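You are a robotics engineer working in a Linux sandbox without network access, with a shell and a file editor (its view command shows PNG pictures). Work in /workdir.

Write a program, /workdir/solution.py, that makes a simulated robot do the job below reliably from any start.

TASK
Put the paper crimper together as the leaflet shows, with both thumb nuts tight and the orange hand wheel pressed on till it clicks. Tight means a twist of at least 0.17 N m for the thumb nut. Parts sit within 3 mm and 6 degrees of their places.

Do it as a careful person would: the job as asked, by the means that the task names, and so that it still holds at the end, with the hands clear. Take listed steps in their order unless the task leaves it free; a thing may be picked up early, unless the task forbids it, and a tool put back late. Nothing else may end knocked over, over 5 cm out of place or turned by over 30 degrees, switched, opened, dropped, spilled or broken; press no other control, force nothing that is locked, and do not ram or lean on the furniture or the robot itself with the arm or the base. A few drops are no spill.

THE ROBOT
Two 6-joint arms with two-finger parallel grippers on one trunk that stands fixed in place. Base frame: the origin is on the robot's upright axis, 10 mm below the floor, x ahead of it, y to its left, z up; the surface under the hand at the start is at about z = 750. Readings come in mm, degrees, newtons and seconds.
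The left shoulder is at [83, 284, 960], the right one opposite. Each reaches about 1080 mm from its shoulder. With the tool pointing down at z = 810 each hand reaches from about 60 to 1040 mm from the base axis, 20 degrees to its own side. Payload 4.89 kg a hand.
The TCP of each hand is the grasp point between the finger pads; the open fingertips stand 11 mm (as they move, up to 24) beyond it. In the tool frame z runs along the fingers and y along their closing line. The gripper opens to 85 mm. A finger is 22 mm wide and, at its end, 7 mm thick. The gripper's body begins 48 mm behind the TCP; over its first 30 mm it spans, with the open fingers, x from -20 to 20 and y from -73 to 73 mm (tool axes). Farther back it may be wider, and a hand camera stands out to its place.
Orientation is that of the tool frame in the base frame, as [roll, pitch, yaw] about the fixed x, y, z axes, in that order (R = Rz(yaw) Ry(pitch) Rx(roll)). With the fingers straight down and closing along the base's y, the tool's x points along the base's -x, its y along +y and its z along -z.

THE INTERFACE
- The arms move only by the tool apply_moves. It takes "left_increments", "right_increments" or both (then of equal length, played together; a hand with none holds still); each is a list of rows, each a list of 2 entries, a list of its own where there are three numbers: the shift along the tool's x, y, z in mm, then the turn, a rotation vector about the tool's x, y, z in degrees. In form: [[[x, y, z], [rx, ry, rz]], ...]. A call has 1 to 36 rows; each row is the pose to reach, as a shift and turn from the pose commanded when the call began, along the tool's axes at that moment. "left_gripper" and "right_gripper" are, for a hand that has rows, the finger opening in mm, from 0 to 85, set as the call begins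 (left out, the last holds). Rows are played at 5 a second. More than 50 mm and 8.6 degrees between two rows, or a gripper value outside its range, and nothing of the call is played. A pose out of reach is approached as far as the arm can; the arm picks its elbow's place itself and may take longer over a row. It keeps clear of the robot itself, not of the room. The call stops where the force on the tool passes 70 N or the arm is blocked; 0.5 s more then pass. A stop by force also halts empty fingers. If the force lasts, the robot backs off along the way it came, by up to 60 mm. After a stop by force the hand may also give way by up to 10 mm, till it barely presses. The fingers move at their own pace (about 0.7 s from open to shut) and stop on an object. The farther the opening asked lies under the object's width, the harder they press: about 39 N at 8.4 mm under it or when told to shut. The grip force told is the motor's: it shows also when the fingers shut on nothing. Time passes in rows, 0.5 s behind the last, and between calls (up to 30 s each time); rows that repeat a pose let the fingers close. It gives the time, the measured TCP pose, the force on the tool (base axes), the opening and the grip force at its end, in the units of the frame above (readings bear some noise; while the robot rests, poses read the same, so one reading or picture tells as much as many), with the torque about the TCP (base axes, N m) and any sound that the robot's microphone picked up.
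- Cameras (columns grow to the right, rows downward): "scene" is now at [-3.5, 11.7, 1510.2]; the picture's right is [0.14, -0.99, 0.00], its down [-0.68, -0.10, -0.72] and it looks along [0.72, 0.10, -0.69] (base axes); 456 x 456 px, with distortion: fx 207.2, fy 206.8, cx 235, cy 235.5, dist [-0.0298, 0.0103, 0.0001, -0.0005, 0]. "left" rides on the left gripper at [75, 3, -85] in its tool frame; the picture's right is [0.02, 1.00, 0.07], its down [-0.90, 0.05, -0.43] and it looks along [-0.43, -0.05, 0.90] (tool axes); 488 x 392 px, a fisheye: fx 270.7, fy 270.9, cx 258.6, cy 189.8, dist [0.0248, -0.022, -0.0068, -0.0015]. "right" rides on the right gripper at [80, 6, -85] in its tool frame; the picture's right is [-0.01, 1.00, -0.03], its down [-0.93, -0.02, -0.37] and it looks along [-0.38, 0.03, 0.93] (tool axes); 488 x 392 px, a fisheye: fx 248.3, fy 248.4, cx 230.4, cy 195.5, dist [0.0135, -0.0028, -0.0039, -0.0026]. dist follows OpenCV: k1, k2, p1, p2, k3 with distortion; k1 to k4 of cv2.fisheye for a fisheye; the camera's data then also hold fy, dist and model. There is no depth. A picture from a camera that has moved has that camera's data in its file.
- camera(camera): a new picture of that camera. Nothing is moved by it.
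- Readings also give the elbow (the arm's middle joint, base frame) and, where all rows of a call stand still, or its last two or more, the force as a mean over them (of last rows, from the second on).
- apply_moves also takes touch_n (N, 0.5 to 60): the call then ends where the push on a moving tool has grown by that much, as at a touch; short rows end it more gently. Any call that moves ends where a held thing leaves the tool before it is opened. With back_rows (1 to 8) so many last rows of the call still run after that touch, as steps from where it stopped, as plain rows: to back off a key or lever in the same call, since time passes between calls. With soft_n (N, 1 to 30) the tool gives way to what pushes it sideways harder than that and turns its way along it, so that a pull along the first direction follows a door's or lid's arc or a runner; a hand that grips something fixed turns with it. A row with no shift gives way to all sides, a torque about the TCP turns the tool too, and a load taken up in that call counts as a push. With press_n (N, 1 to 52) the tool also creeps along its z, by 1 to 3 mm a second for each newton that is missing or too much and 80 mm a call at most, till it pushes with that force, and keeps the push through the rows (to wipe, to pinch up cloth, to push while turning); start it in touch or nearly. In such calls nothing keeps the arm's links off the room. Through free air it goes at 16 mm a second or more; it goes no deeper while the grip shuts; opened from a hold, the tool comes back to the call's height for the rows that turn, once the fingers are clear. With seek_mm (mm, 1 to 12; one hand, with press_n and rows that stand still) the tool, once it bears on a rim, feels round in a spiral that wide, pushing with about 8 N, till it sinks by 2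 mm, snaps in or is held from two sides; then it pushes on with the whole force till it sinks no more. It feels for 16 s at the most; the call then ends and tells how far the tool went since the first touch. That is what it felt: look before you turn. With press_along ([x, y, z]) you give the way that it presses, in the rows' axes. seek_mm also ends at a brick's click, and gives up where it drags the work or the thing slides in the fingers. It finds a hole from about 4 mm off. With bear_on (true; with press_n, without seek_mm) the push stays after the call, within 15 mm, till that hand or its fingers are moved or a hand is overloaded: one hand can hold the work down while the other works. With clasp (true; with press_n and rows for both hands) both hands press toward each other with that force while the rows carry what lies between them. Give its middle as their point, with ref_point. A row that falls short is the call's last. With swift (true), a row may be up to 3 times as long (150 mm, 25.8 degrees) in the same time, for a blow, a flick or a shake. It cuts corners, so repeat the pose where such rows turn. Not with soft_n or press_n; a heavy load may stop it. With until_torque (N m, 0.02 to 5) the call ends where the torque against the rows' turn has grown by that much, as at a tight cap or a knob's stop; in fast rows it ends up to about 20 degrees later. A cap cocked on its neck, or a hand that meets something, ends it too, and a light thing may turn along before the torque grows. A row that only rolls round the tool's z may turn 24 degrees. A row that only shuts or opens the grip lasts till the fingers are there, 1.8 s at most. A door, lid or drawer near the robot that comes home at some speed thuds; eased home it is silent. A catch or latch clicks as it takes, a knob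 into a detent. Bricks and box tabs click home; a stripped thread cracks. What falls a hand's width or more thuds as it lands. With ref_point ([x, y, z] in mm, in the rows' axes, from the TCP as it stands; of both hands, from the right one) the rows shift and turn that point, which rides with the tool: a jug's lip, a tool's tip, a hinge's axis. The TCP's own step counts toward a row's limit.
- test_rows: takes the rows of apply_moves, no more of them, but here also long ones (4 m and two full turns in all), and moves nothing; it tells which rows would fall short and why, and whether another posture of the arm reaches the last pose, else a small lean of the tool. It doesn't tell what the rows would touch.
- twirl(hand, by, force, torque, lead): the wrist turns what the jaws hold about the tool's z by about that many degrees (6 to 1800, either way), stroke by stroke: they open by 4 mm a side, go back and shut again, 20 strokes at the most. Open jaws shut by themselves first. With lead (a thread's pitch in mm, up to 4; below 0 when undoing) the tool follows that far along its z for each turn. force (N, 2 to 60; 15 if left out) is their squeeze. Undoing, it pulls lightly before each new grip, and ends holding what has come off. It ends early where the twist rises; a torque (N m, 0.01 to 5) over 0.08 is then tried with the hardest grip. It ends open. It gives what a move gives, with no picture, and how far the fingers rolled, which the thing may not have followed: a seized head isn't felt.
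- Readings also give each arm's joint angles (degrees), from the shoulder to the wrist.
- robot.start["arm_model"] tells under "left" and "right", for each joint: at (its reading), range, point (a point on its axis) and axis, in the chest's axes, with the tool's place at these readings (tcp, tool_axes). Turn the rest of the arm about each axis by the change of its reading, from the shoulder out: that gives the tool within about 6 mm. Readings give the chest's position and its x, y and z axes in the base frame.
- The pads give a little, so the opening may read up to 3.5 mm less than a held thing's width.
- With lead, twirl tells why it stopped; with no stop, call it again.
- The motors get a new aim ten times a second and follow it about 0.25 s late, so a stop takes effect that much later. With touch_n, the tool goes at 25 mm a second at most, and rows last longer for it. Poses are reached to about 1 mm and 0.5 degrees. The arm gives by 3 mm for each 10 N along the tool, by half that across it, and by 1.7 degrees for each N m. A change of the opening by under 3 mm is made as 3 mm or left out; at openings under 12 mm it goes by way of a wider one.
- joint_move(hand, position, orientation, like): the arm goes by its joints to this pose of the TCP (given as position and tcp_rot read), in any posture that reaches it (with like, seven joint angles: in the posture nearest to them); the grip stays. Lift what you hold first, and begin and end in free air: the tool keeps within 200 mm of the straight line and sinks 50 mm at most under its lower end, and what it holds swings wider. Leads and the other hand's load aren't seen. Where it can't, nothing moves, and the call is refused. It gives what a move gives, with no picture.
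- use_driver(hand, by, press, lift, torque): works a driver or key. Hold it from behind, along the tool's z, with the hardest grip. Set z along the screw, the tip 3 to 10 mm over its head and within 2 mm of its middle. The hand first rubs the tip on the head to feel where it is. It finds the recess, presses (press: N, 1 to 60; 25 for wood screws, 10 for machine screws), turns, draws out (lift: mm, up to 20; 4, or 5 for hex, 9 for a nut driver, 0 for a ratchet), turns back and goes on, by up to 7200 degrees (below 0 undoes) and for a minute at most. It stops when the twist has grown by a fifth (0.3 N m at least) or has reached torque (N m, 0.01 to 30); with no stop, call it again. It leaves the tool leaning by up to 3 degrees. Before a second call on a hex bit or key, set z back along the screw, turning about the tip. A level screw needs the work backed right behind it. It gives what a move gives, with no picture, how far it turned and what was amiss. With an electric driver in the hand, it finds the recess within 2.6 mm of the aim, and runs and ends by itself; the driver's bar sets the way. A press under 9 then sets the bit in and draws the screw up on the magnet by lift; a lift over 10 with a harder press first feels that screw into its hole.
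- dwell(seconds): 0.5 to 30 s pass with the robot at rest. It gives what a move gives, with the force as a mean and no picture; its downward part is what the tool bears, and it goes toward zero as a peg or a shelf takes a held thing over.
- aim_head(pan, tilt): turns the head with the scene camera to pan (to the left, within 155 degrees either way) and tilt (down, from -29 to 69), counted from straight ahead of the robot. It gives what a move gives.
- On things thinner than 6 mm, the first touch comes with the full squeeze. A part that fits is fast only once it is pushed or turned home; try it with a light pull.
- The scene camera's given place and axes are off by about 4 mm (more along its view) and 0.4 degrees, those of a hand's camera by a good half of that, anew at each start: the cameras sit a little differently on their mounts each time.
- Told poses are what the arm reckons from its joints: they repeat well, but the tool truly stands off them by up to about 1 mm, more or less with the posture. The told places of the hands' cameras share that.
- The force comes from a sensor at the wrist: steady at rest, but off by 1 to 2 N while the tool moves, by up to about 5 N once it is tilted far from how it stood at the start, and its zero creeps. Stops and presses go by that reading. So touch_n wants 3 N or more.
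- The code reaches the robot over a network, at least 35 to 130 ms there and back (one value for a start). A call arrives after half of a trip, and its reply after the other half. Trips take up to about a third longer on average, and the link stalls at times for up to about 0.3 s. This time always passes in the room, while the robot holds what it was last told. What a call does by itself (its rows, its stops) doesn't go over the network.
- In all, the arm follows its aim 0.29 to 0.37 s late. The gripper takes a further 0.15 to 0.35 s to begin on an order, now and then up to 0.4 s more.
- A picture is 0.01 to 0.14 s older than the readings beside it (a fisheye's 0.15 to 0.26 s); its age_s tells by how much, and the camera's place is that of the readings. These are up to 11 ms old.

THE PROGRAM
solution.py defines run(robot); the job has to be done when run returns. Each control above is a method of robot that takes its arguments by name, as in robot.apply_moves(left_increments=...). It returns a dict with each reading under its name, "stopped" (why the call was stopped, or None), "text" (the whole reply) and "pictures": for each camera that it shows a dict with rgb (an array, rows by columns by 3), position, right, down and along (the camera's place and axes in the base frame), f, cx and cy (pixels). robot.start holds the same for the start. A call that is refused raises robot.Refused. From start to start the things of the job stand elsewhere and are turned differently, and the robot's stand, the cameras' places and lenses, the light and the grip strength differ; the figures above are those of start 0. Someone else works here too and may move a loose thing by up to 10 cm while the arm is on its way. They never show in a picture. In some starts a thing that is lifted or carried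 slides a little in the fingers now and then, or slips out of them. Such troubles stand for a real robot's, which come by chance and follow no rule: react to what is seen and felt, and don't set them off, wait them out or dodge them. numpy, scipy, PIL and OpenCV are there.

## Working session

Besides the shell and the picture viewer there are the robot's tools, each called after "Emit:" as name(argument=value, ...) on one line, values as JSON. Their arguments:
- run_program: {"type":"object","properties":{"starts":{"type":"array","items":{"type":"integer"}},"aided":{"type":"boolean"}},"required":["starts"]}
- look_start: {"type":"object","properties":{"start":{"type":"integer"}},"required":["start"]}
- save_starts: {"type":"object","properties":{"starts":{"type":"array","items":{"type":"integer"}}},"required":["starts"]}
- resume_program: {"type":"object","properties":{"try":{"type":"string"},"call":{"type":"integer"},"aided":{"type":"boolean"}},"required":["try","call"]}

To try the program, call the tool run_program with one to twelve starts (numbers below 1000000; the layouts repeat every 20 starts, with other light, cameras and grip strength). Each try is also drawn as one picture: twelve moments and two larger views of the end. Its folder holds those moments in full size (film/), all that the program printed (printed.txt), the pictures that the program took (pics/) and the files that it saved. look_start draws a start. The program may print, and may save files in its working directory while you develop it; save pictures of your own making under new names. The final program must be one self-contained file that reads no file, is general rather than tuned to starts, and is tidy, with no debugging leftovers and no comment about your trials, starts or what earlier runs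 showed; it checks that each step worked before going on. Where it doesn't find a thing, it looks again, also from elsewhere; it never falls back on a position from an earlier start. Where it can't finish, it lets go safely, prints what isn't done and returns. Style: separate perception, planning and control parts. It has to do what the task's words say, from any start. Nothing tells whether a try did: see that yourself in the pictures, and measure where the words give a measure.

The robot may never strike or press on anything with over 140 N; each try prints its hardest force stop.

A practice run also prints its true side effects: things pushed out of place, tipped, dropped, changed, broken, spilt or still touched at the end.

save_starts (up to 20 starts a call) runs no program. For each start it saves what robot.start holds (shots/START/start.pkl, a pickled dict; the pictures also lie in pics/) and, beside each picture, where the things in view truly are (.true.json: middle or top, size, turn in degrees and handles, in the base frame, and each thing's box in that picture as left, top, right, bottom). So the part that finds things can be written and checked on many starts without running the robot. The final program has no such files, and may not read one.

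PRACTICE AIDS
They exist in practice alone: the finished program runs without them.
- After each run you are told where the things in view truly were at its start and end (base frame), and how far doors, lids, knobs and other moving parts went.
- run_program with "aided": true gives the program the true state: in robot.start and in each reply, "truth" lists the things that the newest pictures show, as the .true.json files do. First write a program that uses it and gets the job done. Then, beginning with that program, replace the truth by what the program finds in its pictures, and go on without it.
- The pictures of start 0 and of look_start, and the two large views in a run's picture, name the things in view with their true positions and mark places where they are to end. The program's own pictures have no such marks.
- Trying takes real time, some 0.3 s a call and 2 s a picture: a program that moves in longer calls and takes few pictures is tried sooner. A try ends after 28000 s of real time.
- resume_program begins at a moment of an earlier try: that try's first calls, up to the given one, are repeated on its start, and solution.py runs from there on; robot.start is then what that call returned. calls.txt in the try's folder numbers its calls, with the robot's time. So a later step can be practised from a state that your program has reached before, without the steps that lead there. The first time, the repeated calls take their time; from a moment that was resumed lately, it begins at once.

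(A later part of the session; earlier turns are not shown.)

Emit:
run_program(starts=[0])

```text
start 0: the program crashed; ended at 98 s after 48 calls; force stops 0; side effects: none; picture: runs/018_start0/film.png
truly, at the start (base frame, mm): brass bearing middle [504.0, 306.0, 768.0], turned 89.0 degrees; brass bearing middle [450.0, 8.0, 768.0], turned 163.0 degrees; white bearing middle [499.0, 165.0, 773.0], turned -143.0 degrees; white bearing middle [440.0, 115.0, 773.0], turned -56.0 degrees; black bearing middle [467.0, 74.0, 769.0], turned -26.0 degrees; black bearing middle [672.0, 114.0, 769.0], turned -48.0 degrees; long roller middle [595.0, 271.0, 776.0], turned 4.0 degrees; short roller middle [661.0, 283.0, 772.0], turned -25.0 degrees; crimper bridge middle [689.0, -156.0, 772.0], turned -84.0 degrees; feed plate middle [596.0, -120.0, 773.0], turned -89.0 degrees; hand wheel middle [489.0, -26.0, 771.0], turned -61.0 degrees; thumb nut middle [538.0, -70.0, 768.0], turned 70.0 degrees; thumb nut middle [532.0, -145.0, 768.0], turned -26.0 degrees; crimper frame middle [593.0, 60.0, 808.0], turned -86.0 degrees; blue project board middle [569.0, 58.0, 764.0], turned -86.0 degrees; leaflet middle [861.0, 76.0, 883.0], turned -81.0 degrees
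truly, at the end (base frame, mm): brass bearing middle [504.0, 306.0, 768.0], turned 89.0 degrees; brass bearing middle [450.0, 8.0, 768.0], turned 163.0 degrees; white bearing middle [499.0, 165.0, 773.0], turned -143.0 degrees; white bearing middle [440.0, 115.0, 773.0], turned -56.0 degrees; black bearing middle [467.0, 74.0, 769.0], turned -26.0 degrees; black bearing middle [672.0, 114.0, 769.0], turned -48.0 degrees; long roller middle [595.0, 271.0, 776.0], turned 4.0 degrees; short roller middle [661.0, 283.0, 772.0], turned -25.0 degrees; crimper bridge middle [689.0, -156.0, 772.0], turned -84.0 degrees; feed plate middle [596.0, -120.0, 773.0], turned -89.0 degrees; hand wheel middle [489.0, -26.0, 771.0], turned -61.0 degrees; thumb nut middle [538.0, -70.0, 768.0], turned 70.0 degrees; thumb nut middle [532.0, -145.0, 768.0], turned -26.0 degrees; crimper frame middle [593.0, 60.0, 808.0], turned -86.0 degrees; blue project board middle [569.0, 58.0, 764.0], turned -86.0 degrees
Traceback (most recent call last):
  File "solution.py", line 1659, in run
    try: _run(robot)
         ~~~~^^^^^^^
  File "solution.py", line 1608, in run
    Job(robot).run()
    ~~~~~~~~~~~~~~^^
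  File "solution.py", line 1270, in run
    self.take_stock()
    ~~~~~~~~~~~~~~~^^
  File "solution.py", line 1343, in take_stock
    self.bench.update(views)
    ~~~~~~~~~~~~~~~~~^^^^^^^
  File "solution.py", line 864, in update
    self._seek(kind, views, clutter, thorough)
    ~~~~~~~~~~^^^^^^^^^^^^^^^^^^^^^^^^^^^^^^^^
  File "solution.py", line 881, in _seek
    fit = match(kind.shape, own, self._trials(kind, seed, yaw, thorough), FREE)
  File "solution.py", line 602, in match
    for axes, places in trials:
                        ^^^^^^
  File "solution.py", line 894, in _trials
    if not any(kind.alike(axes, other, 1) for other in level):
           ~~~^^^^^^^^^^^^^^^^^^^^^^^^^^^^^^^^^^^^^^^^^^^^^^^
  File "solution.py", line 894, in <genexpr>
    if not any(kind.alike(axes, other, 1) for other in level):
               ~~~~~~~~~~^^^^^^^^^^^^^^^^
TypeError: Kind.alike() takes 3 positional arguments but 4 were given
```

```bash
cd /workdir && wc -l src/*.py dev.py && cat src/00_head.py src/10_kit.py
```

```text
  248 src/00_head.py
  156 src/10_kit.py
  262 src/20_vision.py
  263 src/30_bench.py
  162 src/40_planning.py
  125 src/50_control.py
  392 src/60_job.py
   52 dev.py
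 1660 total
"""Assembles the paper crimper with a two-armed robot.

Parts of this file: geometry, the kit's shapes, perception, planning, control, and the job.
Lengths are in mm, angles in degrees, forces in N. A pose is a 4 x 4 matrix.
"""
import functools
import itertools
import math

import cv2
import numpy as np
from scipy import ndimage
from scipy.spatial.transform import Rotation


# ======================================================================================
# Geometry
# ======================================================================================

X, Y, Z = np.eye(3)


def unit(v):
    v = np.asarray(v, float)
    return v / (np.linalg.norm(v, axis=-1, keepdims=True) + 1e-12)


def turn(vector):
    """The rotation matrix of a rotation vector."""
    return cv2.Rodrigues(np.radians(np.asarray(vector, float)))[0]


def turn_vector(matrix):
    return Rotation.from_matrix(matrix).as_rotvec(degrees=True)


def pose(place=(0, 0, 0), axes=np.eye(3)):
    result = np.eye(4)
    result[:3, :3], result[:3, 3] = axes, place
    return result


def spin(vector):
    return pose(axes=turn(vector))


def inverse(p):
    return pose(-p[:3, :3].T @ p[:3, 3], p[:3, :3].T)


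def carry(p, points):
    return np.asarray(points, float) @ p[:3, :3].T + p[:3, 3]


def moved(p, shift=(0, 0, 0), vector=(0, 0, 0)):
    """The pose shifted, and turned about its own origin, along the outer frame's axes."""
    return pose(p[:3, 3] + shift, turn(vector) @ p[:3, :3])


def gap(a, b):
    """The distance and the angle between two poses."""
    return (float(np.linalg.norm(a[:3, 3] - b[:3, 3])),
            float(np.linalg.norm(turn_vector(a[:3, :3].T @ b[:3, :3]))))


def angle_between(a, b):
    return math.degrees(math.acos(float(np.clip(unit(a) @ unit(b), -1, 1))))


def heading(v):
    return math.degrees(math.atan2(v[1], v[0]))


def wrap(angle):
    return (angle + 180) % 360 - 180


def spaced(lo, hi, step):
    """The middles of equal pieces of a span."""
    count = max(1, math.ceil((hi - lo) / step - 0.013))
    return lo + (np.arange(count) + 0.5) * (hi - lo) / count


def fenced(lo, hi, step):
    """The ends of equal pieces of a span."""
    return np.linspace(lo, hi, math.ceil((hi - lo) / step) + 1)


def lattice(*values):
    return np.stack(np.meshgrid(*values, indexing="ij"), -1).astype(float)


class Box:
    """A block along the axes, its edges rounded by a small radius (one for all, or one for each direction)."""

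    def __init__(self, xs, ys, zs, rounding=0.0):
        self.lo, self.hi = np.sort(np.array([xs, ys, zs], float)).T
        self.rounding = np.ones(3) * rounding

    def scaled(self, k):
        return Box(*zip(self.lo * k, self.hi * k), self.rounding * k)

    def distance(self, points):
        """How far points lie outside (below zero: inside)."""
        return np.maximum(self.lo - points, points - self.hi).max(-1)

    def span(self, eye, rays):
        """Where rays enter and leave, in ray lengths."""
        rays = np.where(np.abs(rays) < 1e-9, 1e-9, rays)
        a, b = (self.lo - eye) / rays, (self.hi - eye) / rays
        return np.minimum(a, b).max(-1), np.maximum(a, b).min(-1)

    def skin(self, step):
        points = lattice(*(fenced(lo, hi, step) for lo, hi in zip(self.lo, self.hi))).reshape(-1, 3)
        return points[self.distance(points) > -1e-6]

    def edges(self, step):
        """For each edge: points, their direction, and their offset from the rounding's axis."""
        for axis in range(3):
            i, j = (axis + 1) % 3, (axis + 2) % 3
            along = spaced(self.lo[axis], self.hi[axis], step)
            for a, b in itertools.product((-1, 1), repeat=2):
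                out = a * np.eye(3)[i] + b * np.eye(3)[j]
                rows = np.tile([np.where(out > 0, self.hi, self.lo), np.eye(3)[axis], out * self.rounding[axis]],
                               (len(along), 1, 1))
                rows[:, 0, axis] = along
                yield rows


class Rod:
    """A cylinder along one of the axes."""

    def __init__(self, axis, through, radius, ends):
        self.axis, self.radius = axis, radius
        self.through = np.array(through, float)
        self.ends = np.sort(np.array(ends, float))
        self.lo = self.through - radius * (1 - axis) + axis * self.ends[0]
        self.hi = self.through + radius * (1 - axis) + axis * self.ends[1]

    def scaled(self, k):
        return Rod(self.axis, self.through * k, self.radius * k, self.ends * k)

    def distance(self, points):
        along = points @ self.axis
        across = np.linalg.norm((points - self.through) * (1 - self.axis), axis=-1)
        return np.maximum(across - self.radius, np.maximum(self.ends[0] - along, along - self.ends[1]))

    def span(self, eye, rays):
        start, way = (eye - self.through) * (1 - self.axis), rays * (1 - self.axis)
        a, b = (way * way).sum(-1) + 1e-12, way @ start
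        root = np.sqrt(np.maximum(b * b - a * (start @ start - self.radius ** 2), 0))
        along = rays @ self.axis
        along = np.where(np.abs(along) < 1e-9, 1e-9, along)
        first, last = ((end - eye @ self.axis) / along for end in self.ends)
        return (np.maximum((-b - root) / a, np.minimum(first, last)),
                np.minimum((-b + root) / a, np.maximum(first, last)))

    def ring(self, step):
        angles = spaced(0, 2 * np.pi, min(step / self.radius, 0.4))[:, None]
        return np.cos(angles) * np.roll(self.axis, 1) + np.sin(angles) * np.roll(self.axis, 2)

    def skin(self, step):
        middles = self.through + fenced(*self.ends, step)[:, None] * self.axis
        return np.vstack([middles, *(middles + self.radius * way for way in self.ring(step))])

    def edges(self, step):
        ring = self.ring(step)
        for end in self.ends:
            points = self.through + self.axis * end + self.radius * ring
            yield np.stack([points, np.cross(self.axis, ring), 0 * ring], 1)

    def lines(self, directions, step):
        """Lines along the mantle, in these directions from the axis."""
        along = spaced(*self.ends, step)[:, None] * self.axis
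        for direction in directions:
            yield np.stack([self.through + self.radius * direction + along, 0 * along + self.axis, 0 * along], 1)

    def outline(self, eye, step):
        to_eye = (eye - self.through) * (1 - self.axis)
        cos = min(self.radius / (np.linalg.norm(to_eye) + 1e-9), 1.0)
        side = np.cross(self.axis, unit(to_eye)) * math.sqrt(1 - cos * cos)
        return self.lines([unit(to_eye) * cos + side, unit(to_eye) * cos - side], step)


class Shape:
    """Boxes and rods joined, less some bores, with points along the edges that result."""

    def __init__(self, solids, bores=(), step=1.5):
        self.solids, self.bores, self.step = list(solids), list(bores), step
        self.lo = np.min([s.lo for s in self.solids], 0)
        self.hi = np.max([s.hi for s in self.solids], 0)
        self.reach = float(np.linalg.norm(np.maximum(-self.lo, self.hi)))

    def scaled(self, k):
        return Shape([s.scaled(k) for s in self.solids], [b.scaled(k) for b in self.bores], self.step * k)

    def distance(self, points):
        return np.min([s.distance(points) for s in self.solids], 0)

    def contains(self, points):
        inside = self.distance(points) < 0
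        for bore in self.bores:
            inside &= bore.distance(points) > 0
        return inside

    def creases(self):
        """Those edges of the solids and bores at which the whole shape has a corner."""
        pieces = [e for s in self.solids + self.bores for e in s.edges(self.step)]
        for bore in self.bores:
            pieces += bore.lines([np.roll(bore.axis, 1), -np.roll(bore.axis, 1)], self.step)
        rows = np.vstack(pieces)
        u = unit(np.cross(rows[:, 1], [0.31, 0.53, 0.79]))
        v = np.cross(rows[:, 1], u)
        filled = np.mean([self.contains(rows[:, 0] + 0.1 * (math.cos(a) * u + math.sin(a) * v))
                          for a in spaced(0, 2 * np.pi, np.pi / 8)], 0)
        return rows[np.abs(np.abs(filled - 0.5) - 0.25) < 0.14]

    def skin(self):
        """Points spread over the faces and edges."""
        return np.vstack([solid.skin(2 * self.step) for solid in self.solids])

    def edges(self, eye):
        """Points on the edges and outlines as this eye sees them, their directions, and which are in sight."""
        outlines = [line for s in self.solids if isinstance(s, Rod) for line in s.outline(eye, self.step)]
        corners, ways, bulges = np.vstack([self.creases] + outlines).transpose(1, 0, 2)
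        diagonal = unit(bulges)
        grazing = unit(np.cross(ways, corners - eye))
        match = (grazing * diagonal).sum(1, keepdims=True)
        shown = np.where(np.abs(match) > math.sqrt(0.5), grazing * np.sign(match), diagonal)
        points = corners - bulges + shown * np.abs(bulges).max(1, keepdims=True)
        return points, ways, ~self.hides(eye, corners)

    def hides(self, eye, points, beyond=1.0):
        """Whether the lines of sight, followed to so many times the points' distance, pass through the shape."""
        enter, leave = Box(*zip(self.lo, self.hi)).span(eye, points - eye)
        hidden = np.minimum(leave, beyond) > np.maximum(enter, 0)
        rays = points[hidden] - eye
        if len(rays):
            holes = [b.span(eye, rays) for b in self.bores]
            through = np.zeros(len(rays))
            for solid in self.solids:
                a, b = solid.span(eye, rays)
                a, b = np.maximum(a, 0), np.minimum(b, beyond)
                through += np.maximum(b - a, 0) - sum(np.maximum(np.minimum(b, d) - np.maximum(a, c), 0) for c, d in holes)
            hidden[hidden.copy()] = through * np.linalg.norm(rays, axis=-1) > 0.2
        return hidden


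# ======================================================================================
# The kit and the gripper
#
# The kit's sizes are nominal ones; its common scale is measured at the start. The frame's
# x runs along the rollers toward the hand wheel, its y away from the feed plate, and its
# origin lies on the board under the rollers' middle. A part's origin is its middle, and
# its axes are the frame's once it is in place (the wheel's z points away from its hub).
# ======================================================================================

SIDES = (-1, 1)
NUT, WHEEL = "thumb nut", "hand wheel"
POST_X, POST_Y, POST_TOP, STUD_TOP = 60.0, 18.0, 80.0, 99.5
PEDESTAL_Y, PEDESTAL_TOP, PIN_TOP = -47.0, 46.0, 52.0
LOWER_AXIS, UPPER_AXIS = 40.0, 64.0
SHORT_END, LONG_END = 70.5, 86.0
BOARD_HALF, BOARD_THICKNESS = np.array([330.0, 160.0]), 12.0


def frame_shape():
    solids = [Box((-74.5, 74.5), (-67.5, 39.5), (2.1, 10.6)),
              Box((-22.2, 22.2), (-56.1, -38.0), (10.6, PEDESTAL_TOP), (3.5, 3.5, 2.5))]
    for side in SIDES:
        xs = (side * 54.3, side * 65.7)
        solids += [Box(xs, (s * 11.1, s * 24.9), (7, POST_TOP), 1.5) for s in SIDES]
        solids += [Box(xs, (-POST_Y, POST_Y), (7, 25.5)),
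                   Rod(Z, (side * POST_X, -side * POST_Y, 0), 3, (POST_TOP, STUD_TOP - 1)),
                   Rod(Z, (side * 14, PEDESTAL_Y, 0), 1.6, (PEDESTAL_TOP, PIN_TOP - 0.5))]
    return Shape(solids, step=2.5)


def board_shape():
    """The board, with the rests for the rollers, the bridge and the feed plate that are part of it."""
    solids = [Box((-BOARD_HALF[0], BOARD_HALF[0]), (-BOARD_HALF[1], BOARD_HALF[1]), (-BOARD_THICKNESS, 0))]
    for x, y, apart, half, top in ((-230, 45, 42, 11, 17), (-230, 115, 42, 11, 17), (235, 110, 40, 21, 7), (190, 15, 25, 13, 7)):
        solids += [Box((x + side * apart - 4, x + side * apart + 4), (y - half, y + half), (0, top)) for side in SIDES]
    return Shape(solids, step=8)


def bearing_shape(height, grooves):
    zs = (-height / 2, height / 2)
    cheeks = [Box((side * 6.5, side * 9.5), (-15, 15), zs) for side in SIDES]
    return Shape([Box((-6.5, 6.5), (-10.7, 10.7), zs)] + cheeks,
                 [Rod(X, (0, 0, side * height / 2), 4.2, (-9.5, 9.5)) for side in grooves], step=1.4)


def roller_shape(end):
    return Shape([Rod(X, (0, 0, 0), 11.6, (-33.3, 33.3)), Rod(X, (0, 0, 0), 5.8, (-50, 50)),
                  Rod(X, (0, 0, 0), 3.95, (-SHORT_END, end))], step=2)


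def bridge_shape():
    return Shape([Box((-72, 72), (-26, 26), (-4, 4), (0, 0, 4))],
                 [Rod(Z, (side * POST_X, -side * POST_Y, 0), 3.5, (-4, 4)) for side in SIDES], step=2.5)


def plate_shape():
    lips = [Box((side * 33.3, side * 36), (-17, 17), (0.5, 5.5)) for side in SIDES]
    return Shape([Box((-36, 36), (-17, 17), (-5.5, 0.5))] + lips,
                 [Rod(Z, (side * 14, 0, 0), 2.7, (-5.5, 0.5)) for side in SIDES], step=1.8)


def nut_shape():
    return Shape([Rod(Z, (0, 0, 0), 12.35, (-3, 7)), Rod(Z, (0, 0, 0), 7, (-7, -3))],
                 [Rod(Z, (0, 0, 0), 2.8, (-7, 7))], step=1.4)


def wheel_shape():
    return Shape([Rod(Z, (0, 0, 0), 21, (-4, 10)), Rod(Z, (0, 0, 0), 9, (-10, -4))],
                 [Rod(Z, (0, 0, 0), 4, (-10, 4))], step=1.8)


# A colour is its warmth, greenness and lightness less those of the board; these are their spans.
GOLDEN = ((0.8, 4), (-0.2, 1), (-3, 3))
WHITE = ((0.25, 0.9), (-0.2, 0.1), (-0.15, 3))
BLACK = ((0.15, 0.8), (-0.2, 0.1), (-3, 0.2))
STEEL = ((0.2, 0.9), (-0.2, 0.15), (-3, 3))
PURPLE = ((0, 0.7), (-1, -0.17), (-3, 3))


class Kind:
    """A kind of part.

    seats: its poses in the frame; lead: how far from a seat it first meets the frame, coming along `way`;
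    twins: the turns that leave it as it is; ups: its axes that may point up at rest, the right one first;
    pinches: its axes along which fingers can close, the one that suits the seat first.
    """

    def __init__(self, name, shape, colour, seats, lead, twins, ups, pinches, way=-Z):
        self.name, self.shape, self.colour, self.seats, self.lead = name, shape, np.array(colour), seats, lead
        self.twins, self.pinches, self.way = twins, pinches, way
        self.faces = [turn(180 * X) if up[2] < 0 else turn(90 * np.cross(up, Z)) for up in ups]
        self.size = shape.hi - shape.lo
        self.long, self.roller = self.size[0] > 60, name.endswith("roller")

    def alike(self, a, b):
        """Whether the part looks the same with these two sets of axes."""
        return any(np.trace(a.T @ b @ twin[:3, :3]) > 2.9997 for twin in self.twins)


def kit(k):
    """The kinds of parts at this scale, in the leaflet's order."""
    def seat(x, y, z, vector=0 * Z):
        return pose(k * np.array([x, y, z]), turn(vector))

    def turns(axis, step):
        return [spin(angle * axis) for angle in range(0, 360, step)]

    def bearing(name, colour, foot, height, grooves):
        twins = [a @ b for a in turns(Z, 180) for b in turns(X, 360 // len(grooves))]
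        return Kind(name + " bearing", bearing_shape(height, grooves).scaled(k), colour,
                    [seat(side * POST_X, 0, foot + height / 2) for side in SIDES], k * (POST_TOP - foot),
                    twins, (Z, X, Y, -Z), (X, Y))

    def roller(name, end, axis):
        twins = [a @ b for a in turns(Z, 180 if end == SHORT_END else 360) for b in turns(X, 15)]
        return Kind(name + " roller", roller_shape(end).scaled(k), STEEL, [seat(0, 0, axis)], 6 * k, twins, [Z], [Y])

    return [Kind("feed plate", plate_shape().scaled(k), STEEL, [seat(0, PEDESTAL_Y, PEDESTAL_TOP + 5.5)],
                 k * (PIN_TOP - PEDESTAL_TOP), turns(Z, 180), (Z, Y, -Z), (Y, X)),
            bearing("brass", GOLDEN, LOWER_AXIS - 14, 14, [1]),
            roller("long", LONG_END, LOWER_AXIS),
            bearing("white", WHITE, LOWER_AXIS, 24, SIDES),
            roller("short", SHORT_END, UPPER_AXIS),
            bearing("black", BLACK, UPPER_AXIS, 16, [-1]),
            Kind("bridge", bridge_shape().scaled(k), PURPLE, [seat(0, 0, POST_TOP + 4.3)],
                 k * (STUD_TOP - POST_TOP), turns(Z, 180), (Z, -Z), [Y]),
            Kind(NUT, nut_shape().scaled(k), GOLDEN, [seat(s * POST_X, -s * POST_Y, POST_TOP + 15.5) for s in SIDES],
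                 k * (STUD_TOP - POST_TOP - 8.3), turns(Z, 15), (Z, X, -Z), [Y]),
            Kind(WHEEL, wheel_shape().scaled(k), GOLDEN, [seat(LONG_END - 2, 0, LOWER_AXIS, 90 * Y)],
                 12 * k, turns(Z, 15), (Z, X, -Z), [Y], -X)]


def tip_reach(opening):
    """How far the fingertips stand beyond the TCP: they swing forward as they close."""
    return math.sqrt(57.1 ** 2 - (opening / 2 - 4.9) ** 2) - 32.9


def gripper_shape(opening):
    half, tip = opening / 2, tip_reach(opening)
    solids = [Box((-20, 20), (-73, 73), (-102, -60)), Box((-20, 20), (-22, 22), (-60, -48)),
              Rod(Z, (0, 0, 0), 40, (-200, -102)), Box((-56, -20), (-20, 20), (-120, -83))]
    for s in SIDES:
        solids += [Box((-11, 11), (s * half, s * (half + 7)), (tip - 42, tip)),
                   Box((-9, 9), (s * (half + 7), s * (half + 13.5)), (tip - 42, tip - 6)),
                   Box((-14, 14), (s * half, s * (half + 32)), (tip - 58, tip - 42)),
                   Box((-19.5, 19.5), (s * half * 0.6, s * min(half + 48, 75)), (-61, tip - 58))]
    return Shape(solids)


@functools.lru_cache(maxsize=None)
def hand_shape(opening):
    """The gripper with its camera and the wrist."""
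    return Shape(gripper_shape(opening).solids + [Box((58, 106), (-24, 24), (-120, -79)),
                                                  Rod(Z, (0, 0, 0), 70, (-330, -200))], step=5)
```

```bash
cd /workdir && cat src/20_vision.py
```

```text
# ======================================================================================
# Perception: pictures, and fitting shapes to their edges
# ======================================================================================

EDGE_WAYS = 8


def told_camera(picture):
    u, _, vt = np.linalg.svd(np.array([picture["right"], picture["down"], picture["along"]], float).T)
    return pose(picture["position"], u @ vt)


def sample(image, pixels, mode=cv2.INTER_LINEAR):
    """The image's values at a table (or a list) of pixel places."""
    table = np.float32(pixels if pixels.ndim == 3 else pixels[None])
    values = cv2.remap(image, table[..., 0], table[..., 1], mode, borderMode=cv2.BORDER_REPLICATE)
    return values if pixels.ndim == 3 else values[0]


class Picture:
    """A picture with its lens."""

    def __init__(self, data):
        self.rgb = np.asarray(data["rgb"], np.uint8)
        self.focal = np.array([data["f"], data.get("fy", data["f"])], float)
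        self.centre = np.array([data["cx"], data["cy"]], float)
        self.dist = np.array(data.get("dist", [0] * 5), float)
        self.fisheye = data.get("model") == "fisheye"

    def project(self, points):
        """Pixel places of points given in the camera's axes."""
        radius = np.hypot(points[..., 0], points[..., 1]) + 1e-9
        bent = np.arctan2(radius, points[..., 2])
        terms = self.dist
        if not self.fisheye:
            bent, terms = np.tan(np.minimum(bent, 1.3)), self.dist[[0, 1, 4]]
        bent = bent * np.polyval([*terms[::-1], 1], bent * bent)
        return points[..., :2] * (bent / radius)[..., None] * self.focal + self.centre

    def covers(self, pixels):
        inside = ((pixels > 4) & (pixels < np.array(self.rgb.shape[1::-1]) - 5)).all(-1)
        return inside & (np.linalg.norm((pixels - self.centre) / self.focal, axis=-1) < 0.98)

    def tints(self):
        """Each pixel's warmth, greenness and lightness."""
        logs = np.log(cv2.GaussianBlur(self.rgb.astype(np.float32), (0, 0), 1.0) + 6)
        return logs @ np.float32([[1, 0, -1], [-0.5, 1, -0.5], [1 / 3] * 3]).T

    def edges(self):
        return Edges(self.rgb)


class Edges:
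    """A picture's edges, with changes of colour stressed against those of brightness."""

    def __init__(self, rgb):
        image = cv2.GaussianBlur(rgb.astype(np.float32) / 255, (0, 0), 0.7)
        grey = (image @ np.float32([0.3, 0.55, 0.15]))[..., None]
        self.image = grey + 1.5 * (image - grey)
        self.level = cv2.blur(image.mean(2), (7, 7)) + 0.05

    def maps(self):
        """For each of some directions, how clearly an edge with that normal passes near each pixel (0 to 255)."""
        du, dv = (cv2.Sobel(self.image, -1, *order) / 8 for order in ((1, 0), (0, 1)))
        slopes = [np.linalg.norm(du * math.cos(a) + dv * math.sin(a), axis=2) / self.level
                  for a in np.arange(EDGE_WAYS) * np.pi / EDGE_WAYS]
        maps = []
        for i, slope in enumerate(slopes):
            across = slopes[i - EDGE_WAYS // 2]
            clear = np.maximum(slope - 1.5 * across - 0.015, 0) / (slope + 0.06)
            maps.append(cv2.GaussianBlur(clear, (0, 0), 0.9))
        return np.uint8(np.array(maps) * 255)

    def find(self, pixels, normals, radius):
        """How far along each normal the likeliest edge lies, and how clear it is (0 to 1)."""
        steps = np.arange(-radius - 1, radius + 1.01, 0.5)
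        line = pixels[:, None] + steps[None, :, None] * normals[:, None]
        sideways = (normals[:, ::-1] * (-1, 1))[:, None]
        profile = sum(sample(self.image, line + k * sideways, cv2.INTER_CUBIC) for k in (-1, 0, 1)) / 3
        slope = np.linalg.norm(profile[:, 2:] - profile[:, :-2], axis=2) / sample(self.level, pixels)[:, None]
        before, here, after, steps = slope[:, :-2], slope[:, 1:-1], slope[:, 2:], steps[2:-2]
        merit = ((here > before) & (here >= after)) * np.sqrt(here) * np.exp(-(steps / radius) ** 2)
        best = np.arange(len(merit)), merit.argmax(1)
        clarity = (merit[best] > 0) * np.clip((here[best] - 0.03) / 0.12, 0, 1)
        bend = np.minimum(before[best] - 2 * here[best] + after[best], -1e-9)
        return np.where(clarity > 0, steps[best[1]] + (before[best] - after[best]) / (4 * bend), 0), clarity


class View:
    """A picture, the pose that it was taken from, and the (shape, pose) of things known to block the sight."""

    def __init__(self, picture, camera, blockers=()):
        self.picture, self.camera, self.blockers = picture, camera, list(blockers)
        self.eye = camera[:3, 3]

    def project(self, points):
        return self.picture.project((points - self.eye) @ self.camera[:3, :3])

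    def shows(self, points):
        seen = self.picture.covers(self.project(points))
        for shape, place in self.blockers:
            back = inverse(place)
            seen &= ~shape.hides(carry(back, self.eye), carry(back, points))
        return seen

    def tints(self, points):
        return sample(self.picture.tints, self.project(points))

    def past(self, blockers):
        return View(self.picture, self.camera, self.blockers + list(blockers))

    def relative_to(self, origin):
        back = inverse(origin)
        return View(self.picture, back @ self.camera, [(shape, back @ place) for shape, place in self.blockers])

    def slopes(self, points):
        """How many pixels each point's image moves for a millimetre along each axis."""
        return (self.project(points[..., None, :] + 0.01 * np.eye(3)) - self.project(points)[..., None, :]) * 100


class Outline:
    """Where a view should show the edges of a shape at a pose."""

    def __init__(self, view, shape, place):
        self.view, self.edges = view, view.picture.edges
        points, ways, facing = shape.edges(carry(inverse(place), view.eye))
        points, ways = carry(place, points[facing]), ways[facing] @ place[:3, :3].T
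        seen = view.shows(points)
        self.share = float(seen.mean()) if len(seen) else 0.0
        self.points, self.ways = points[seen], ways[seen]
        self.pixels = view.project(self.points)
        along = view.project(self.points + 0.1 * self.ways) - self.pixels
        self.normals = unit(along)[:, ::-1] * (1, -1)
        self.lengths = np.linalg.norm(np.cross(self.ways, unit(self.points - view.eye)), axis=1)

    def __len__(self):
        return len(self.points)

    def measure(self, radius):
        """For each point: pixels moved across its edge per mm along each axis, pixels to go, and a weight."""
        offsets, clarity = self.edges.find(self.pixels, self.normals, radius)
        return np.einsum("nij,nj->ni", self.view.slopes(self.points), self.normals), offsets, clarity * self.lengths


def rigid_columns(points, slopes, origin):
    """How edge offsets change with a shift along, and a turn about, the axes of a pose."""
    axes = origin[:3, :3]
    return np.hstack([slopes @ axes, np.radians(np.cross(points - origin[:3, 3], slopes)) @ axes])


def robust_step(columns, offsets, weights, radius, so_far, spread):
    """The change of parameters that best explains the offsets, stray edges aside, within a prior spread."""
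    prior = 1 / np.square(spread)
    step = np.zeros(len(prior))
    for width in (1.0, 0.7, 0.5, 0.4, 0.4):
        trust = weights / (1 + ((offsets - columns @ step) / (width * radius)) ** 2) ** 2
        step = np.linalg.solve(columns.T @ (columns * trust[:, None]) + np.diag(prior),
                               columns.T @ (trust * offsets) - prior * so_far)
    return step


def refine(shape, views, start, spread, radii=(3, 3, 2, 2, 1.5)):
    """The pose near the start whose edges fit the views; spread is the likely shift and turn along each axis."""
    place, total = start, np.zeros(6)
    for radius in radii:
        outlines = [o for o in (Outline(view, shape, place) for view in views) if len(o)]
        if not outlines:
            break
        slopes, offsets, weights = (np.concatenate(c) for c in zip(*(o.measure(radius) for o in outlines)))
        columns = rigid_columns(np.vstack([o.points for o in outlines]), slopes, pose(place[:3, 3]))
        step = robust_step(columns, offsets, weights, radius, total, spread)
        place, total = moved(place, step[:3], step[3:]), total + step
    return place


class Fit:
    """How well the views bear out a pose: support is the share of its edges found, evidence grows with their number."""

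    def __init__(self, shape, views, place):
        found = expected = 0.0
        for view in views:
            outline = Outline(view, shape, place)
            if len(outline):
                offsets, clarity = outline.edges.find(outline.pixels, outline.normals, 2)
                found += (np.sqrt(clarity) * np.exp(-(offsets / 1.2) ** 2)) @ outline.lengths
                expected += outline.lengths.sum()
        self.pose, self.support, self.evidence = place, found / max(expected, 20), found - 0.45 * expected


def match(shape, views, trials, spread, keep=3):
    """The best fit among trials, each of them some axes and a cluster of places."""
    ranked = []
    for axes, places in trials:
        middle, scores, expected = places.mean(0), np.zeros(len(places)), 20.0
        for view in views:
            outline = Outline(view, shape, pose(middle, axes))
            maps = outline.edges.maps
            pixels = outline.pixels[:, None] + (places - middle) @ view.slopes(outline.points)
            columns, rows = np.clip(np.rint(pixels).astype(int), 0, np.array(maps.shape[:0:-1]) - 1).T
            ways = np.rint(np.arctan2(*outline.normals.T[::-1]) / np.pi * EDGE_WAYS).astype(int) % EDGE_WAYS
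            scores += maps[ways, rows, columns] @ outline.lengths
            expected += outline.lengths.sum()
        ranked.append((scores.max() / expected, pose(places[scores.argmax()], axes)))
    ranked.sort(key=lambda entry: -entry[0])
    fits = [Fit(shape, views, refine(shape, views, place, spread)) for _, place in ranked[:keep]]
    return max(fits, key=lambda fit: fit.evidence)


class Calibration:
    """The frame's pose, the kit's scale, each camera's mount error and each arm's offset, fitted together."""

    def __init__(self, frame, scale):
        self.frame, self.scale = frame, scale
        self.mounts, self.offsets = np.zeros((2, 6)), np.zeros((2, 3))
        self.views, self.touches = [], {}

    def mount_error(self, arm):
        return pose(self.mounts[arm, :3], turn(self.mounts[arm, 3:]))

    def corrected(self, arm, view):
        return View(view.picture, moved(view.camera @ self.mount_error(arm), self.offsets[arm]), view.blockers)

    def fit(self, radii):
        """Uses views (arm, uncorrected view) and touches (arm: told height of the pedestal's top)."""
        spread = np.r_[[30] * 4, 0.05, np.tile([2, 2, 2, 0.3, 0.3, 0.3], 2), [0.7] * 6]
        for radius in radii:
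            shape = frame_shape().scaled(self.scale)
            rows = [self._edge_rows(arm, self.corrected(arm, view), shape, radius) for arm, view in self.views]
            rows += [self._touch_row(arm, height) for arm, height in self.touches.items()]
            so_far = np.r_[np.zeros(5), self.mounts.ravel(), self.offsets.ravel()]
            step = robust_step(*(np.concatenate(c) for c in zip(*rows)), radius, so_far, spread)
            self.frame = moved(self.frame, step[:3], step[3] * Z)
            self.scale *= 1 + step[4]
            self.mounts += step[5:17].reshape(2, 6)
            self.offsets += step[17:].reshape(2, 3)

    def supports(self):
        shape = frame_shape().scaled(self.scale)
        return [Fit(shape, [self.corrected(arm, view)], self.frame).support for arm, view in self.views]

    def _edge_rows(self, arm, view, shape, radius):
        outline = Outline(view, shape, self.frame)
        columns = np.zeros((len(outline), 23))
        if not len(outline):
            return columns, np.zeros(0), np.zeros(0)
        slopes, offsets, weights = outline.measure(radius)
        columns[:, :4] = rigid_columns(outline.points, slopes, pose(self.frame[:3, 3]))[:, [0, 1, 2, 5]]
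        columns[:, 4] = (slopes * (outline.points - self.frame[:3, 3])).sum(1)
        columns[:, 5 + 6 * arm:11 + 6 * arm] = -rigid_columns(outline.points, slopes, view.camera)
        columns[:, 17 + 3 * arm:20 + 3 * arm] = -slopes
        return columns, offsets, weights

    def _touch_row(self, arm, height):
        columns = np.zeros((1, 23))
        columns[0, [2, 4, 19 + 3 * arm]] = 1, PEDESTAL_TOP * self.scale, -1
        miss = height + self.offsets[arm, 2] - self.frame[2, 3] - PEDESTAL_TOP * self.scale
        return 0.1 * columns, np.array([0.1 * miss]), np.array([3e5])
```

```bash
cd /workdir && cat src/30_bench.py
```

```text
# ======================================================================================
# Perception: what lies where
# ======================================================================================

CELL = 2.5
LEVEL = [5, 5, 0.01, 0.01, 0.01, 5]
FREE = [4, 4, 3, 6, 6, 8]
LEAST_SUPPORT = 0.5


def largest_patch(mask, points):
    """The rectangle round the mask's largest patch: its pose (x along it, toward the right) and its sides."""
    count, labels, stats, _ = cv2.connectedComponentsWithStats(np.uint8(ndimage.binary_opening(mask, iterations=2)))
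    if count < 2:
        return None, (0, 0)
    patch = points[labels == 1 + stats[1:, cv2.CC_STAT_AREA].argmax()]
    middle, sides, angle = cv2.minAreaRect(np.float32(patch[:, :2]))
    yaw = (angle + 90 * (sides[1] > sides[0])) % 180 - 180
    return pose([*middle, patch[0, 2]], turn(yaw * Z)), sorted(sides, reverse=True)


def rough_layout(view, height):
    """The blue board's and the purple frame's rough poses from the head's picture, if it shows them."""
    points = lattice(np.arange(150, 1100, 4), np.arange(-800, 800, 4), [height])[:, :, 0]
    tints = view.tints(points)
    board, sides = largest_patch((tints[..., 0] < -0.15) & view.shows(points), points)
    if not (520 < sides[0] < 760 and 240 < sides[1] < 420):
        return None
    on_board = (np.abs(carry(inverse(board), points)[..., :2]) < np.array(sides) / 2).all(-1)
    frame, _ = largest_patch(on_board & (tints[..., 1] < np.median(tints[on_board, 1]) + PURPLE[1][1]), points)
    return None if frame is None else (board, frame)


def find_frame(views, near, scales, lifts):
    """The frame's fit and scale, sought round a place: first by its colour, then by its edges."""
    points = near + lattice(np.arange(-200, 200, CELL), np.arange(-200, 200, CELL), [10])[:, :, 0]
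    purple = seen = 0
    for view in views:
        shown, greenness = view.shows(points), view.tints(points)[..., 1]
        if shown.any():
            purple, seen = purple + shown * (greenness < np.median(greenness[shown]) + PURPLE[1][1]), seen + shown
    base, _ = largest_patch(ndimage.binary_closing(purple > 0.6 * seen, iterations=2), points)
    if base is None:
        return None, None
    shifts = lattice(fenced(-10, 10, 2), fenced(-10, 10, 2), np.array(lifts) - 10).reshape(-1, 3)
    turned = [base @ spin((flip + angle) * Z) for flip in (0, 180) for angle in fenced(-6, 6, 2)]
    spread = [5, 5, np.ptp(lifts) + 0.01, 0.01, 0.01, 5]
    fits = [(match(frame_shape().scaled(k), views,
                   [(p[:3, :3], carry(p, 14 * k * Y) + shifts) for p in turned], spread, 1), k)
            for k in scales]
    return max(fits, key=lambda entry: entry[0].support)


class Part:
    def __init__(self, kind, place):
        self.kind, self.pose = kind, place

    @property
    def place(self):
        return self.pose[:3, 3]

    @property
    def body(self):
        return self.kind.shape, self.pose


class Clutter:
    """A map from above of what stands out in colour from both the board and the table."""

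    def __init__(self, bench, views):
        local = lattice(np.arange(-480, 480, CELL), np.arange(-230, 260, CELL), [0])[:, :, 0]
        self.points = carry(bench.board, local)
        self.points[..., 2] = bench.floor(self.points) + 7
        self.outside = outside = bench.past_edge(self.points)
        total, weights = np.zeros(outside.shape), 0.3
        for view in views:
            steepness = unit(view.eye - self.points)[..., 2]
            shown = steepness > 0.5
            shown[shown.copy()] = view.shows(self.points[shown])
            tints = view.tints(self.points) * np.float32([1, 1.5, 0.3])
            grounds = [tints[shown & ground] for ground in (outside < -10, (outside > 10) & (outside < 40))]
            gaps = [np.linalg.norm(tints - np.median(ground, 0), axis=-1) for ground in grounds if len(ground) > 50]
            if gaps:
                total = total + shown * steepness ** 2 * np.clip((np.min(gaps, 0) - 0.12) / 0.2, 0, 1)
                weights = weights + shown * steepness ** 2
        # Long streaks are the leaflet and the edges of the board and the table.
        self.level = cv2.morphologyEx(np.float32(total / weights), cv2.MORPH_TOPHAT, np.ones((101, 1)))

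    def erase(self, shape, place):
        local, eye = carry(inverse(place), self.points), carry(inverse(place), place[:3, 3] + 1e4 * Z)
        self.level[ndimage.binary_dilation(shape.hides(eye, local, 1.01), iterations=2)] = 0

    def seeds(self, kind):
        """Places and yaws at which a patch has about this kind's size, the likeliest first."""
        count = math.ceil(kind.shape.reach / CELL) + 6
        cells = lattice(*[np.arange(-count, count + 1) * CELL] * 2, [0])[:, :, 0]
        yaws, responses = np.arange(0, 180, 6 if kind.long else 180), []
        for yaw in yaws:
            outside = (kind.shape.distance(cells @ turn(yaw * Z)) if kind.long
                       else np.linalg.norm(cells, axis=-1) - kind.size[:2].mean() / 2)
            core, rim = outside < 0, (outside > 7) & (outside < 14)
            responses.append(cv2.filter2D(self.level, -1, np.float32(core / core.sum() - 0.7 * rim / rim.sum())))
        best, ways = np.max(responses, 0), np.argmax(responses, 0)
        peaks = (best > 0.35) & (best == ndimage.maximum_filter(best, 9))
        return [(self.points[peaks][i], yaws[ways[peaks][i]]) for i in np.argsort((self.outside > 15)[peaks] - best[peaks])]


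class Bench:
    """What is known of the board, the frame with the parts fitted so far, and the loose parts."""

    def __init__(self, board, frame, scale):
        self.board, self.frame, self.scale = board, frame, scale
        self.kinds = kit(scale)
        self.board_shape, self.frame_shape = board_shape().scaled(scale), frame_shape().scaled(scale)
        self.loose, self.fitted = [], []

    def assembly(self):
        return [(self.frame_shape, self.frame)] + [(kind.shape, self.frame @ seat) for kind, seat in self.fitted]

    def bodies(self, but=None):
        return self.assembly() + [part.body for part in self.loose if part is not but]

    def missing(self, kind):
        known = [part.kind for part in self.loose] + [fitted for fitted, _ in self.fitted]
        return len(kind.seats) - known.count(kind)

    def past_edge(self, points):
        """How far points lie outside the board, seen from above."""
        return (np.abs(carry(inverse(self.board), points)[..., :2]) - BOARD_HALF * self.scale).max(-1)

    def floor(self, points):
        return self.board[2, 3] - (self.past_edge(points) > 0) * BOARD_THICKNESS * self.scale

    def resting(self, shape, axes, places):
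        """The places, each at the height where the shape touches the board or the table."""
        skin = shape.skin[::1 + len(shape.skin) // 200] @ axes.T
        return np.c_[places[:, :2], (self.floor(places[:, None] + skin) - skin[:, 2]).max(1)]

    def best_views(self, views, place, part=None):
        """The nearest views that show a place, with all else that is known as blocking their sight."""
        views = [view.past(self.bodies(part)) for view in views if unit(view.eye - place)[2] > 0.45]
        probes = place + lattice((-8, 8), (-8, 8), [6]).reshape(-1, 3)
        views = [view for view in views if view.shows(probes).mean() > 0.4]
        return sorted(views, key=lambda view: np.linalg.norm(view.eye - place))[:4]

    def has_colour(self, colour, views, place):
        probes = place + lattice(*[fenced(-6, 6, 3)] * 2, (-2, 2)).reshape(-1, 3)
        board = carry(self.board, lattice(fenced(-300, 300, 30), fenced(-140, 140, 20), [0]).reshape(-1, 3))
        tints = [view.tints(probes).mean(0) - np.median(view.tints(board[shown]), 0)
                 for view in views if (shown := view.shows(board)).any()]
        return bool(tints) and ((colour[:, 0] < np.mean(tints, 0)) & (np.mean(tints, 0) < colour[:, 1])).all()

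    def track_frame(self, views):
        """Takes the frame's pose anew. Tells whether the views show it."""
        blocked = [view.past(self.assembly()[1:]) for view in views]
        fit = Fit(self.frame_shape, blocked, refine(self.frame_shape, blocked, self.frame, LEVEL, (5, 3, 2, 2, 1.5)))
        if fit.support < 0.55:
            found, _ = find_frame(views, self.frame[:3, 3], [self.scale], [0])
            if found is not None:
                blocked = [view.past((kind.shape, found.pose @ seat) for kind, seat in self.fitted) for view in views]
                found = Fit(self.frame_shape, blocked, refine(self.frame_shape, blocked, found.pose, LEVEL))
                fit = max(fit, found, key=lambda f: f.support)
        log('frame', self, fit)
        if fit.support > LEAST_SUPPORT:
            self.frame = fit.pose
        return fit.support > LEAST_SUPPORT

    def is_seated(self, kind, seat, views):
        """Whether the views show such a part in this seat."""
        others = [(self.frame_shape, self.frame)] + [(k.shape, self.frame @ s) for k, s in self.fitted if s is not seat]
        views = [view.past(others) for view in views]
        fit = Fit(kind.shape, views, refine(kind.shape, views, self.frame @ seat, [1, 1, 0.5, 1, 1, 2]))
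        distance, angle = gap(fit.pose, self.frame @ seat)
        log('seated', kind, fit, distance, angle)
        return fit.support > 0.42 and distance < 2.5 and angle < 5

    def update(self, views):
        """Checks the loose parts that the views show, and seeks those that are missing."""
        for part in list(self.loose):
            own = self.best_views(views, part.place, part)
            if len(own) > 1:
                fit = Fit(part.kind.shape, own, refine(part.kind.shape, own, part.pose, FREE))
                nearest = Fit(part.kind.shape, own[:1], fit.pose)
                log('check', part, fit, nearest)
                if min(fit.support, nearest.support + 0.07) > LEAST_SUPPORT and gap(fit.pose, part.pose)[0] < 3:
                    part.pose = self._bedded(part.kind, own, fit.pose)
                else:
                    self.loose.remove(part)
        wanted = sorted(filter(self.missing, self.kinds), key=lambda kind: -kind.size[0] * kind.size[1])
        if wanted:
            clutter = Clutter(self, [view.past(self.assembly()) for view in views])
            for part in self.loose:
                clutter.erase(*part.body)
            for thorough in (False, True):
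                for kind in wanted:
                    self._seek(kind, views, clutter, thorough)

    def _bedded(self, kind, views, place):
        """The pose laid flat on the board or the table, where it is all but that."""
        axes = place[:3, :3]
        up = max(np.vstack([axes.T, -axes.T]), key=lambda axis: axis[2])
        axes = turn(unit(np.cross(up, Z)) * angle_between(up, Z)) @ axes
        flat = pose(self.resting(kind.shape, axes, place[None, :3, 3])[0], axes)
        if np.abs(carry(flat - place, kind.shape.skin)).max() > 2.0:
            return place
        return refine(kind.shape, views, flat, LEVEL, (2, 1.5))

    def _seek(self, kind, views, clutter, thorough):
        for seed, yaw in clutter.seeds(kind)[:5 if kind.long else 14] if self.missing(kind) else ():
            own = self.best_views(views, seed)
            if not self.missing(kind) or len(own) < 2 or not self.has_colour(kind.colour, own, seed):
                continue
            fit = match(kind.shape, own, self._trials(kind, seed, yaw, thorough), FREE)
            fit = self._right_way_round(kind, own, fit)
            log('seek', kind, seed, thorough, fit)
            if fit.support > (LEAST_SUPPORT if thorough or kind.roller else 0.68):
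                self.loose.append(Part(kind, self._bedded(kind, own, fit.pose)))
                clutter.erase(kind.shape, fit.pose)

    def _trials(self, kind, seed, yaw, thorough):
        """The ways in which the part may lie near the seed; thorough ones are also on other faces and on things."""
        yaws = [yaw + end + d for end in (0, 180) for d in fenced(-10, 10, 2)] if kind.long else range(0, 360, 15)
        level = []
        for face, angle in itertools.product(kind.faces if thorough else kind.faces[:1], yaws):
            axes = self.board[:3, :3] @ turn(angle * Z) @ face
            if not any(kind.alike(axes, other, 1) for other in level):
                level.append(axes)
        leans = [0 * Z]
        if not kind.long and abs(self.past_edge(seed) - 4) < 12:
            outward = unit([self.past_edge(seed + axis) - self.past_edge(seed) for axis in (X, Y, Z)])
            leans += [angle * np.cross(Z, outward) for angle in (14, 28, 42)]
        along, across = (27, 7.5) if kind.roller else (9, 7.5) if kind.long else (6, 6)
        shifts = lattice(fenced(-along, along, 1.5), fenced(-across, across, 1.5), [0]).reshape(-1, 3)
        places = carry(pose(seed, self.board[:3, :3] @ turn(yaw * Z)), shifts)
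        lifts = fenced(0, 15 if thorough else 7.5 * kind.long, 2.5)
        for lean, axes in itertools.product(leans, level):
            low = self.resting(kind.shape, turn(lean) @ axes, places)
            yield turn(lean) @ axes, np.vstack([low + lift * Z for lift in lifts])

    def _right_way_round(self, kind, views, fit):
        """Parts look much the same upside down or end for end, so both ways are tried."""
        if kind.roller:
            longer = max((fit.pose @ spin(end * Z) for end in (0, 180)), key=lambda p: self._shaft_goes_on(views, p))
            agrees = (self._shaft_goes_on(views, longer) > 0.68) == (kind.name == "long roller")
            return Fit(kind.shape, views if agrees else [], longer)
        other = fit.pose @ spin(180 * Y)
        if kind.alike(fit.pose[:3, :3], other[:3, :3], 1):
            return fit
        return max(fit, Fit(kind.shape, views, refine(kind.shape, views, other, FREE)), key=lambda f: f.evidence)

    def _shaft_goes_on(self, views, place):
        """How much the stretch that only the long roller has looks like shaft, not like what is beside it (0 to 1)."""
        stretch = carry(place, self.scale * fenced(SHORT_END + 4, LONG_END - 3, 1)[:, None] * X)
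        shaft = stretch - 18 * self.scale * place[:3, 0]
        votes = []
        for view in views:
            aside = 9 * unit(np.cross(place[:3, 0], view.eye - stretch[0]))
            others = np.median(view.tints(shaft), 0), view.tints(stretch + aside), view.tints(stretch - aside)
            to_shaft, *to_sides = (np.linalg.norm((view.tints(stretch) - o) * (1, 1, 0.25), axis=1) for o in others)
            votes += list((1 - to_shaft / (np.min(to_sides, 0) + to_shaft + 1e-6))[view.shows(stretch)])
        return float(np.median(votes)) if votes else 0.0
```

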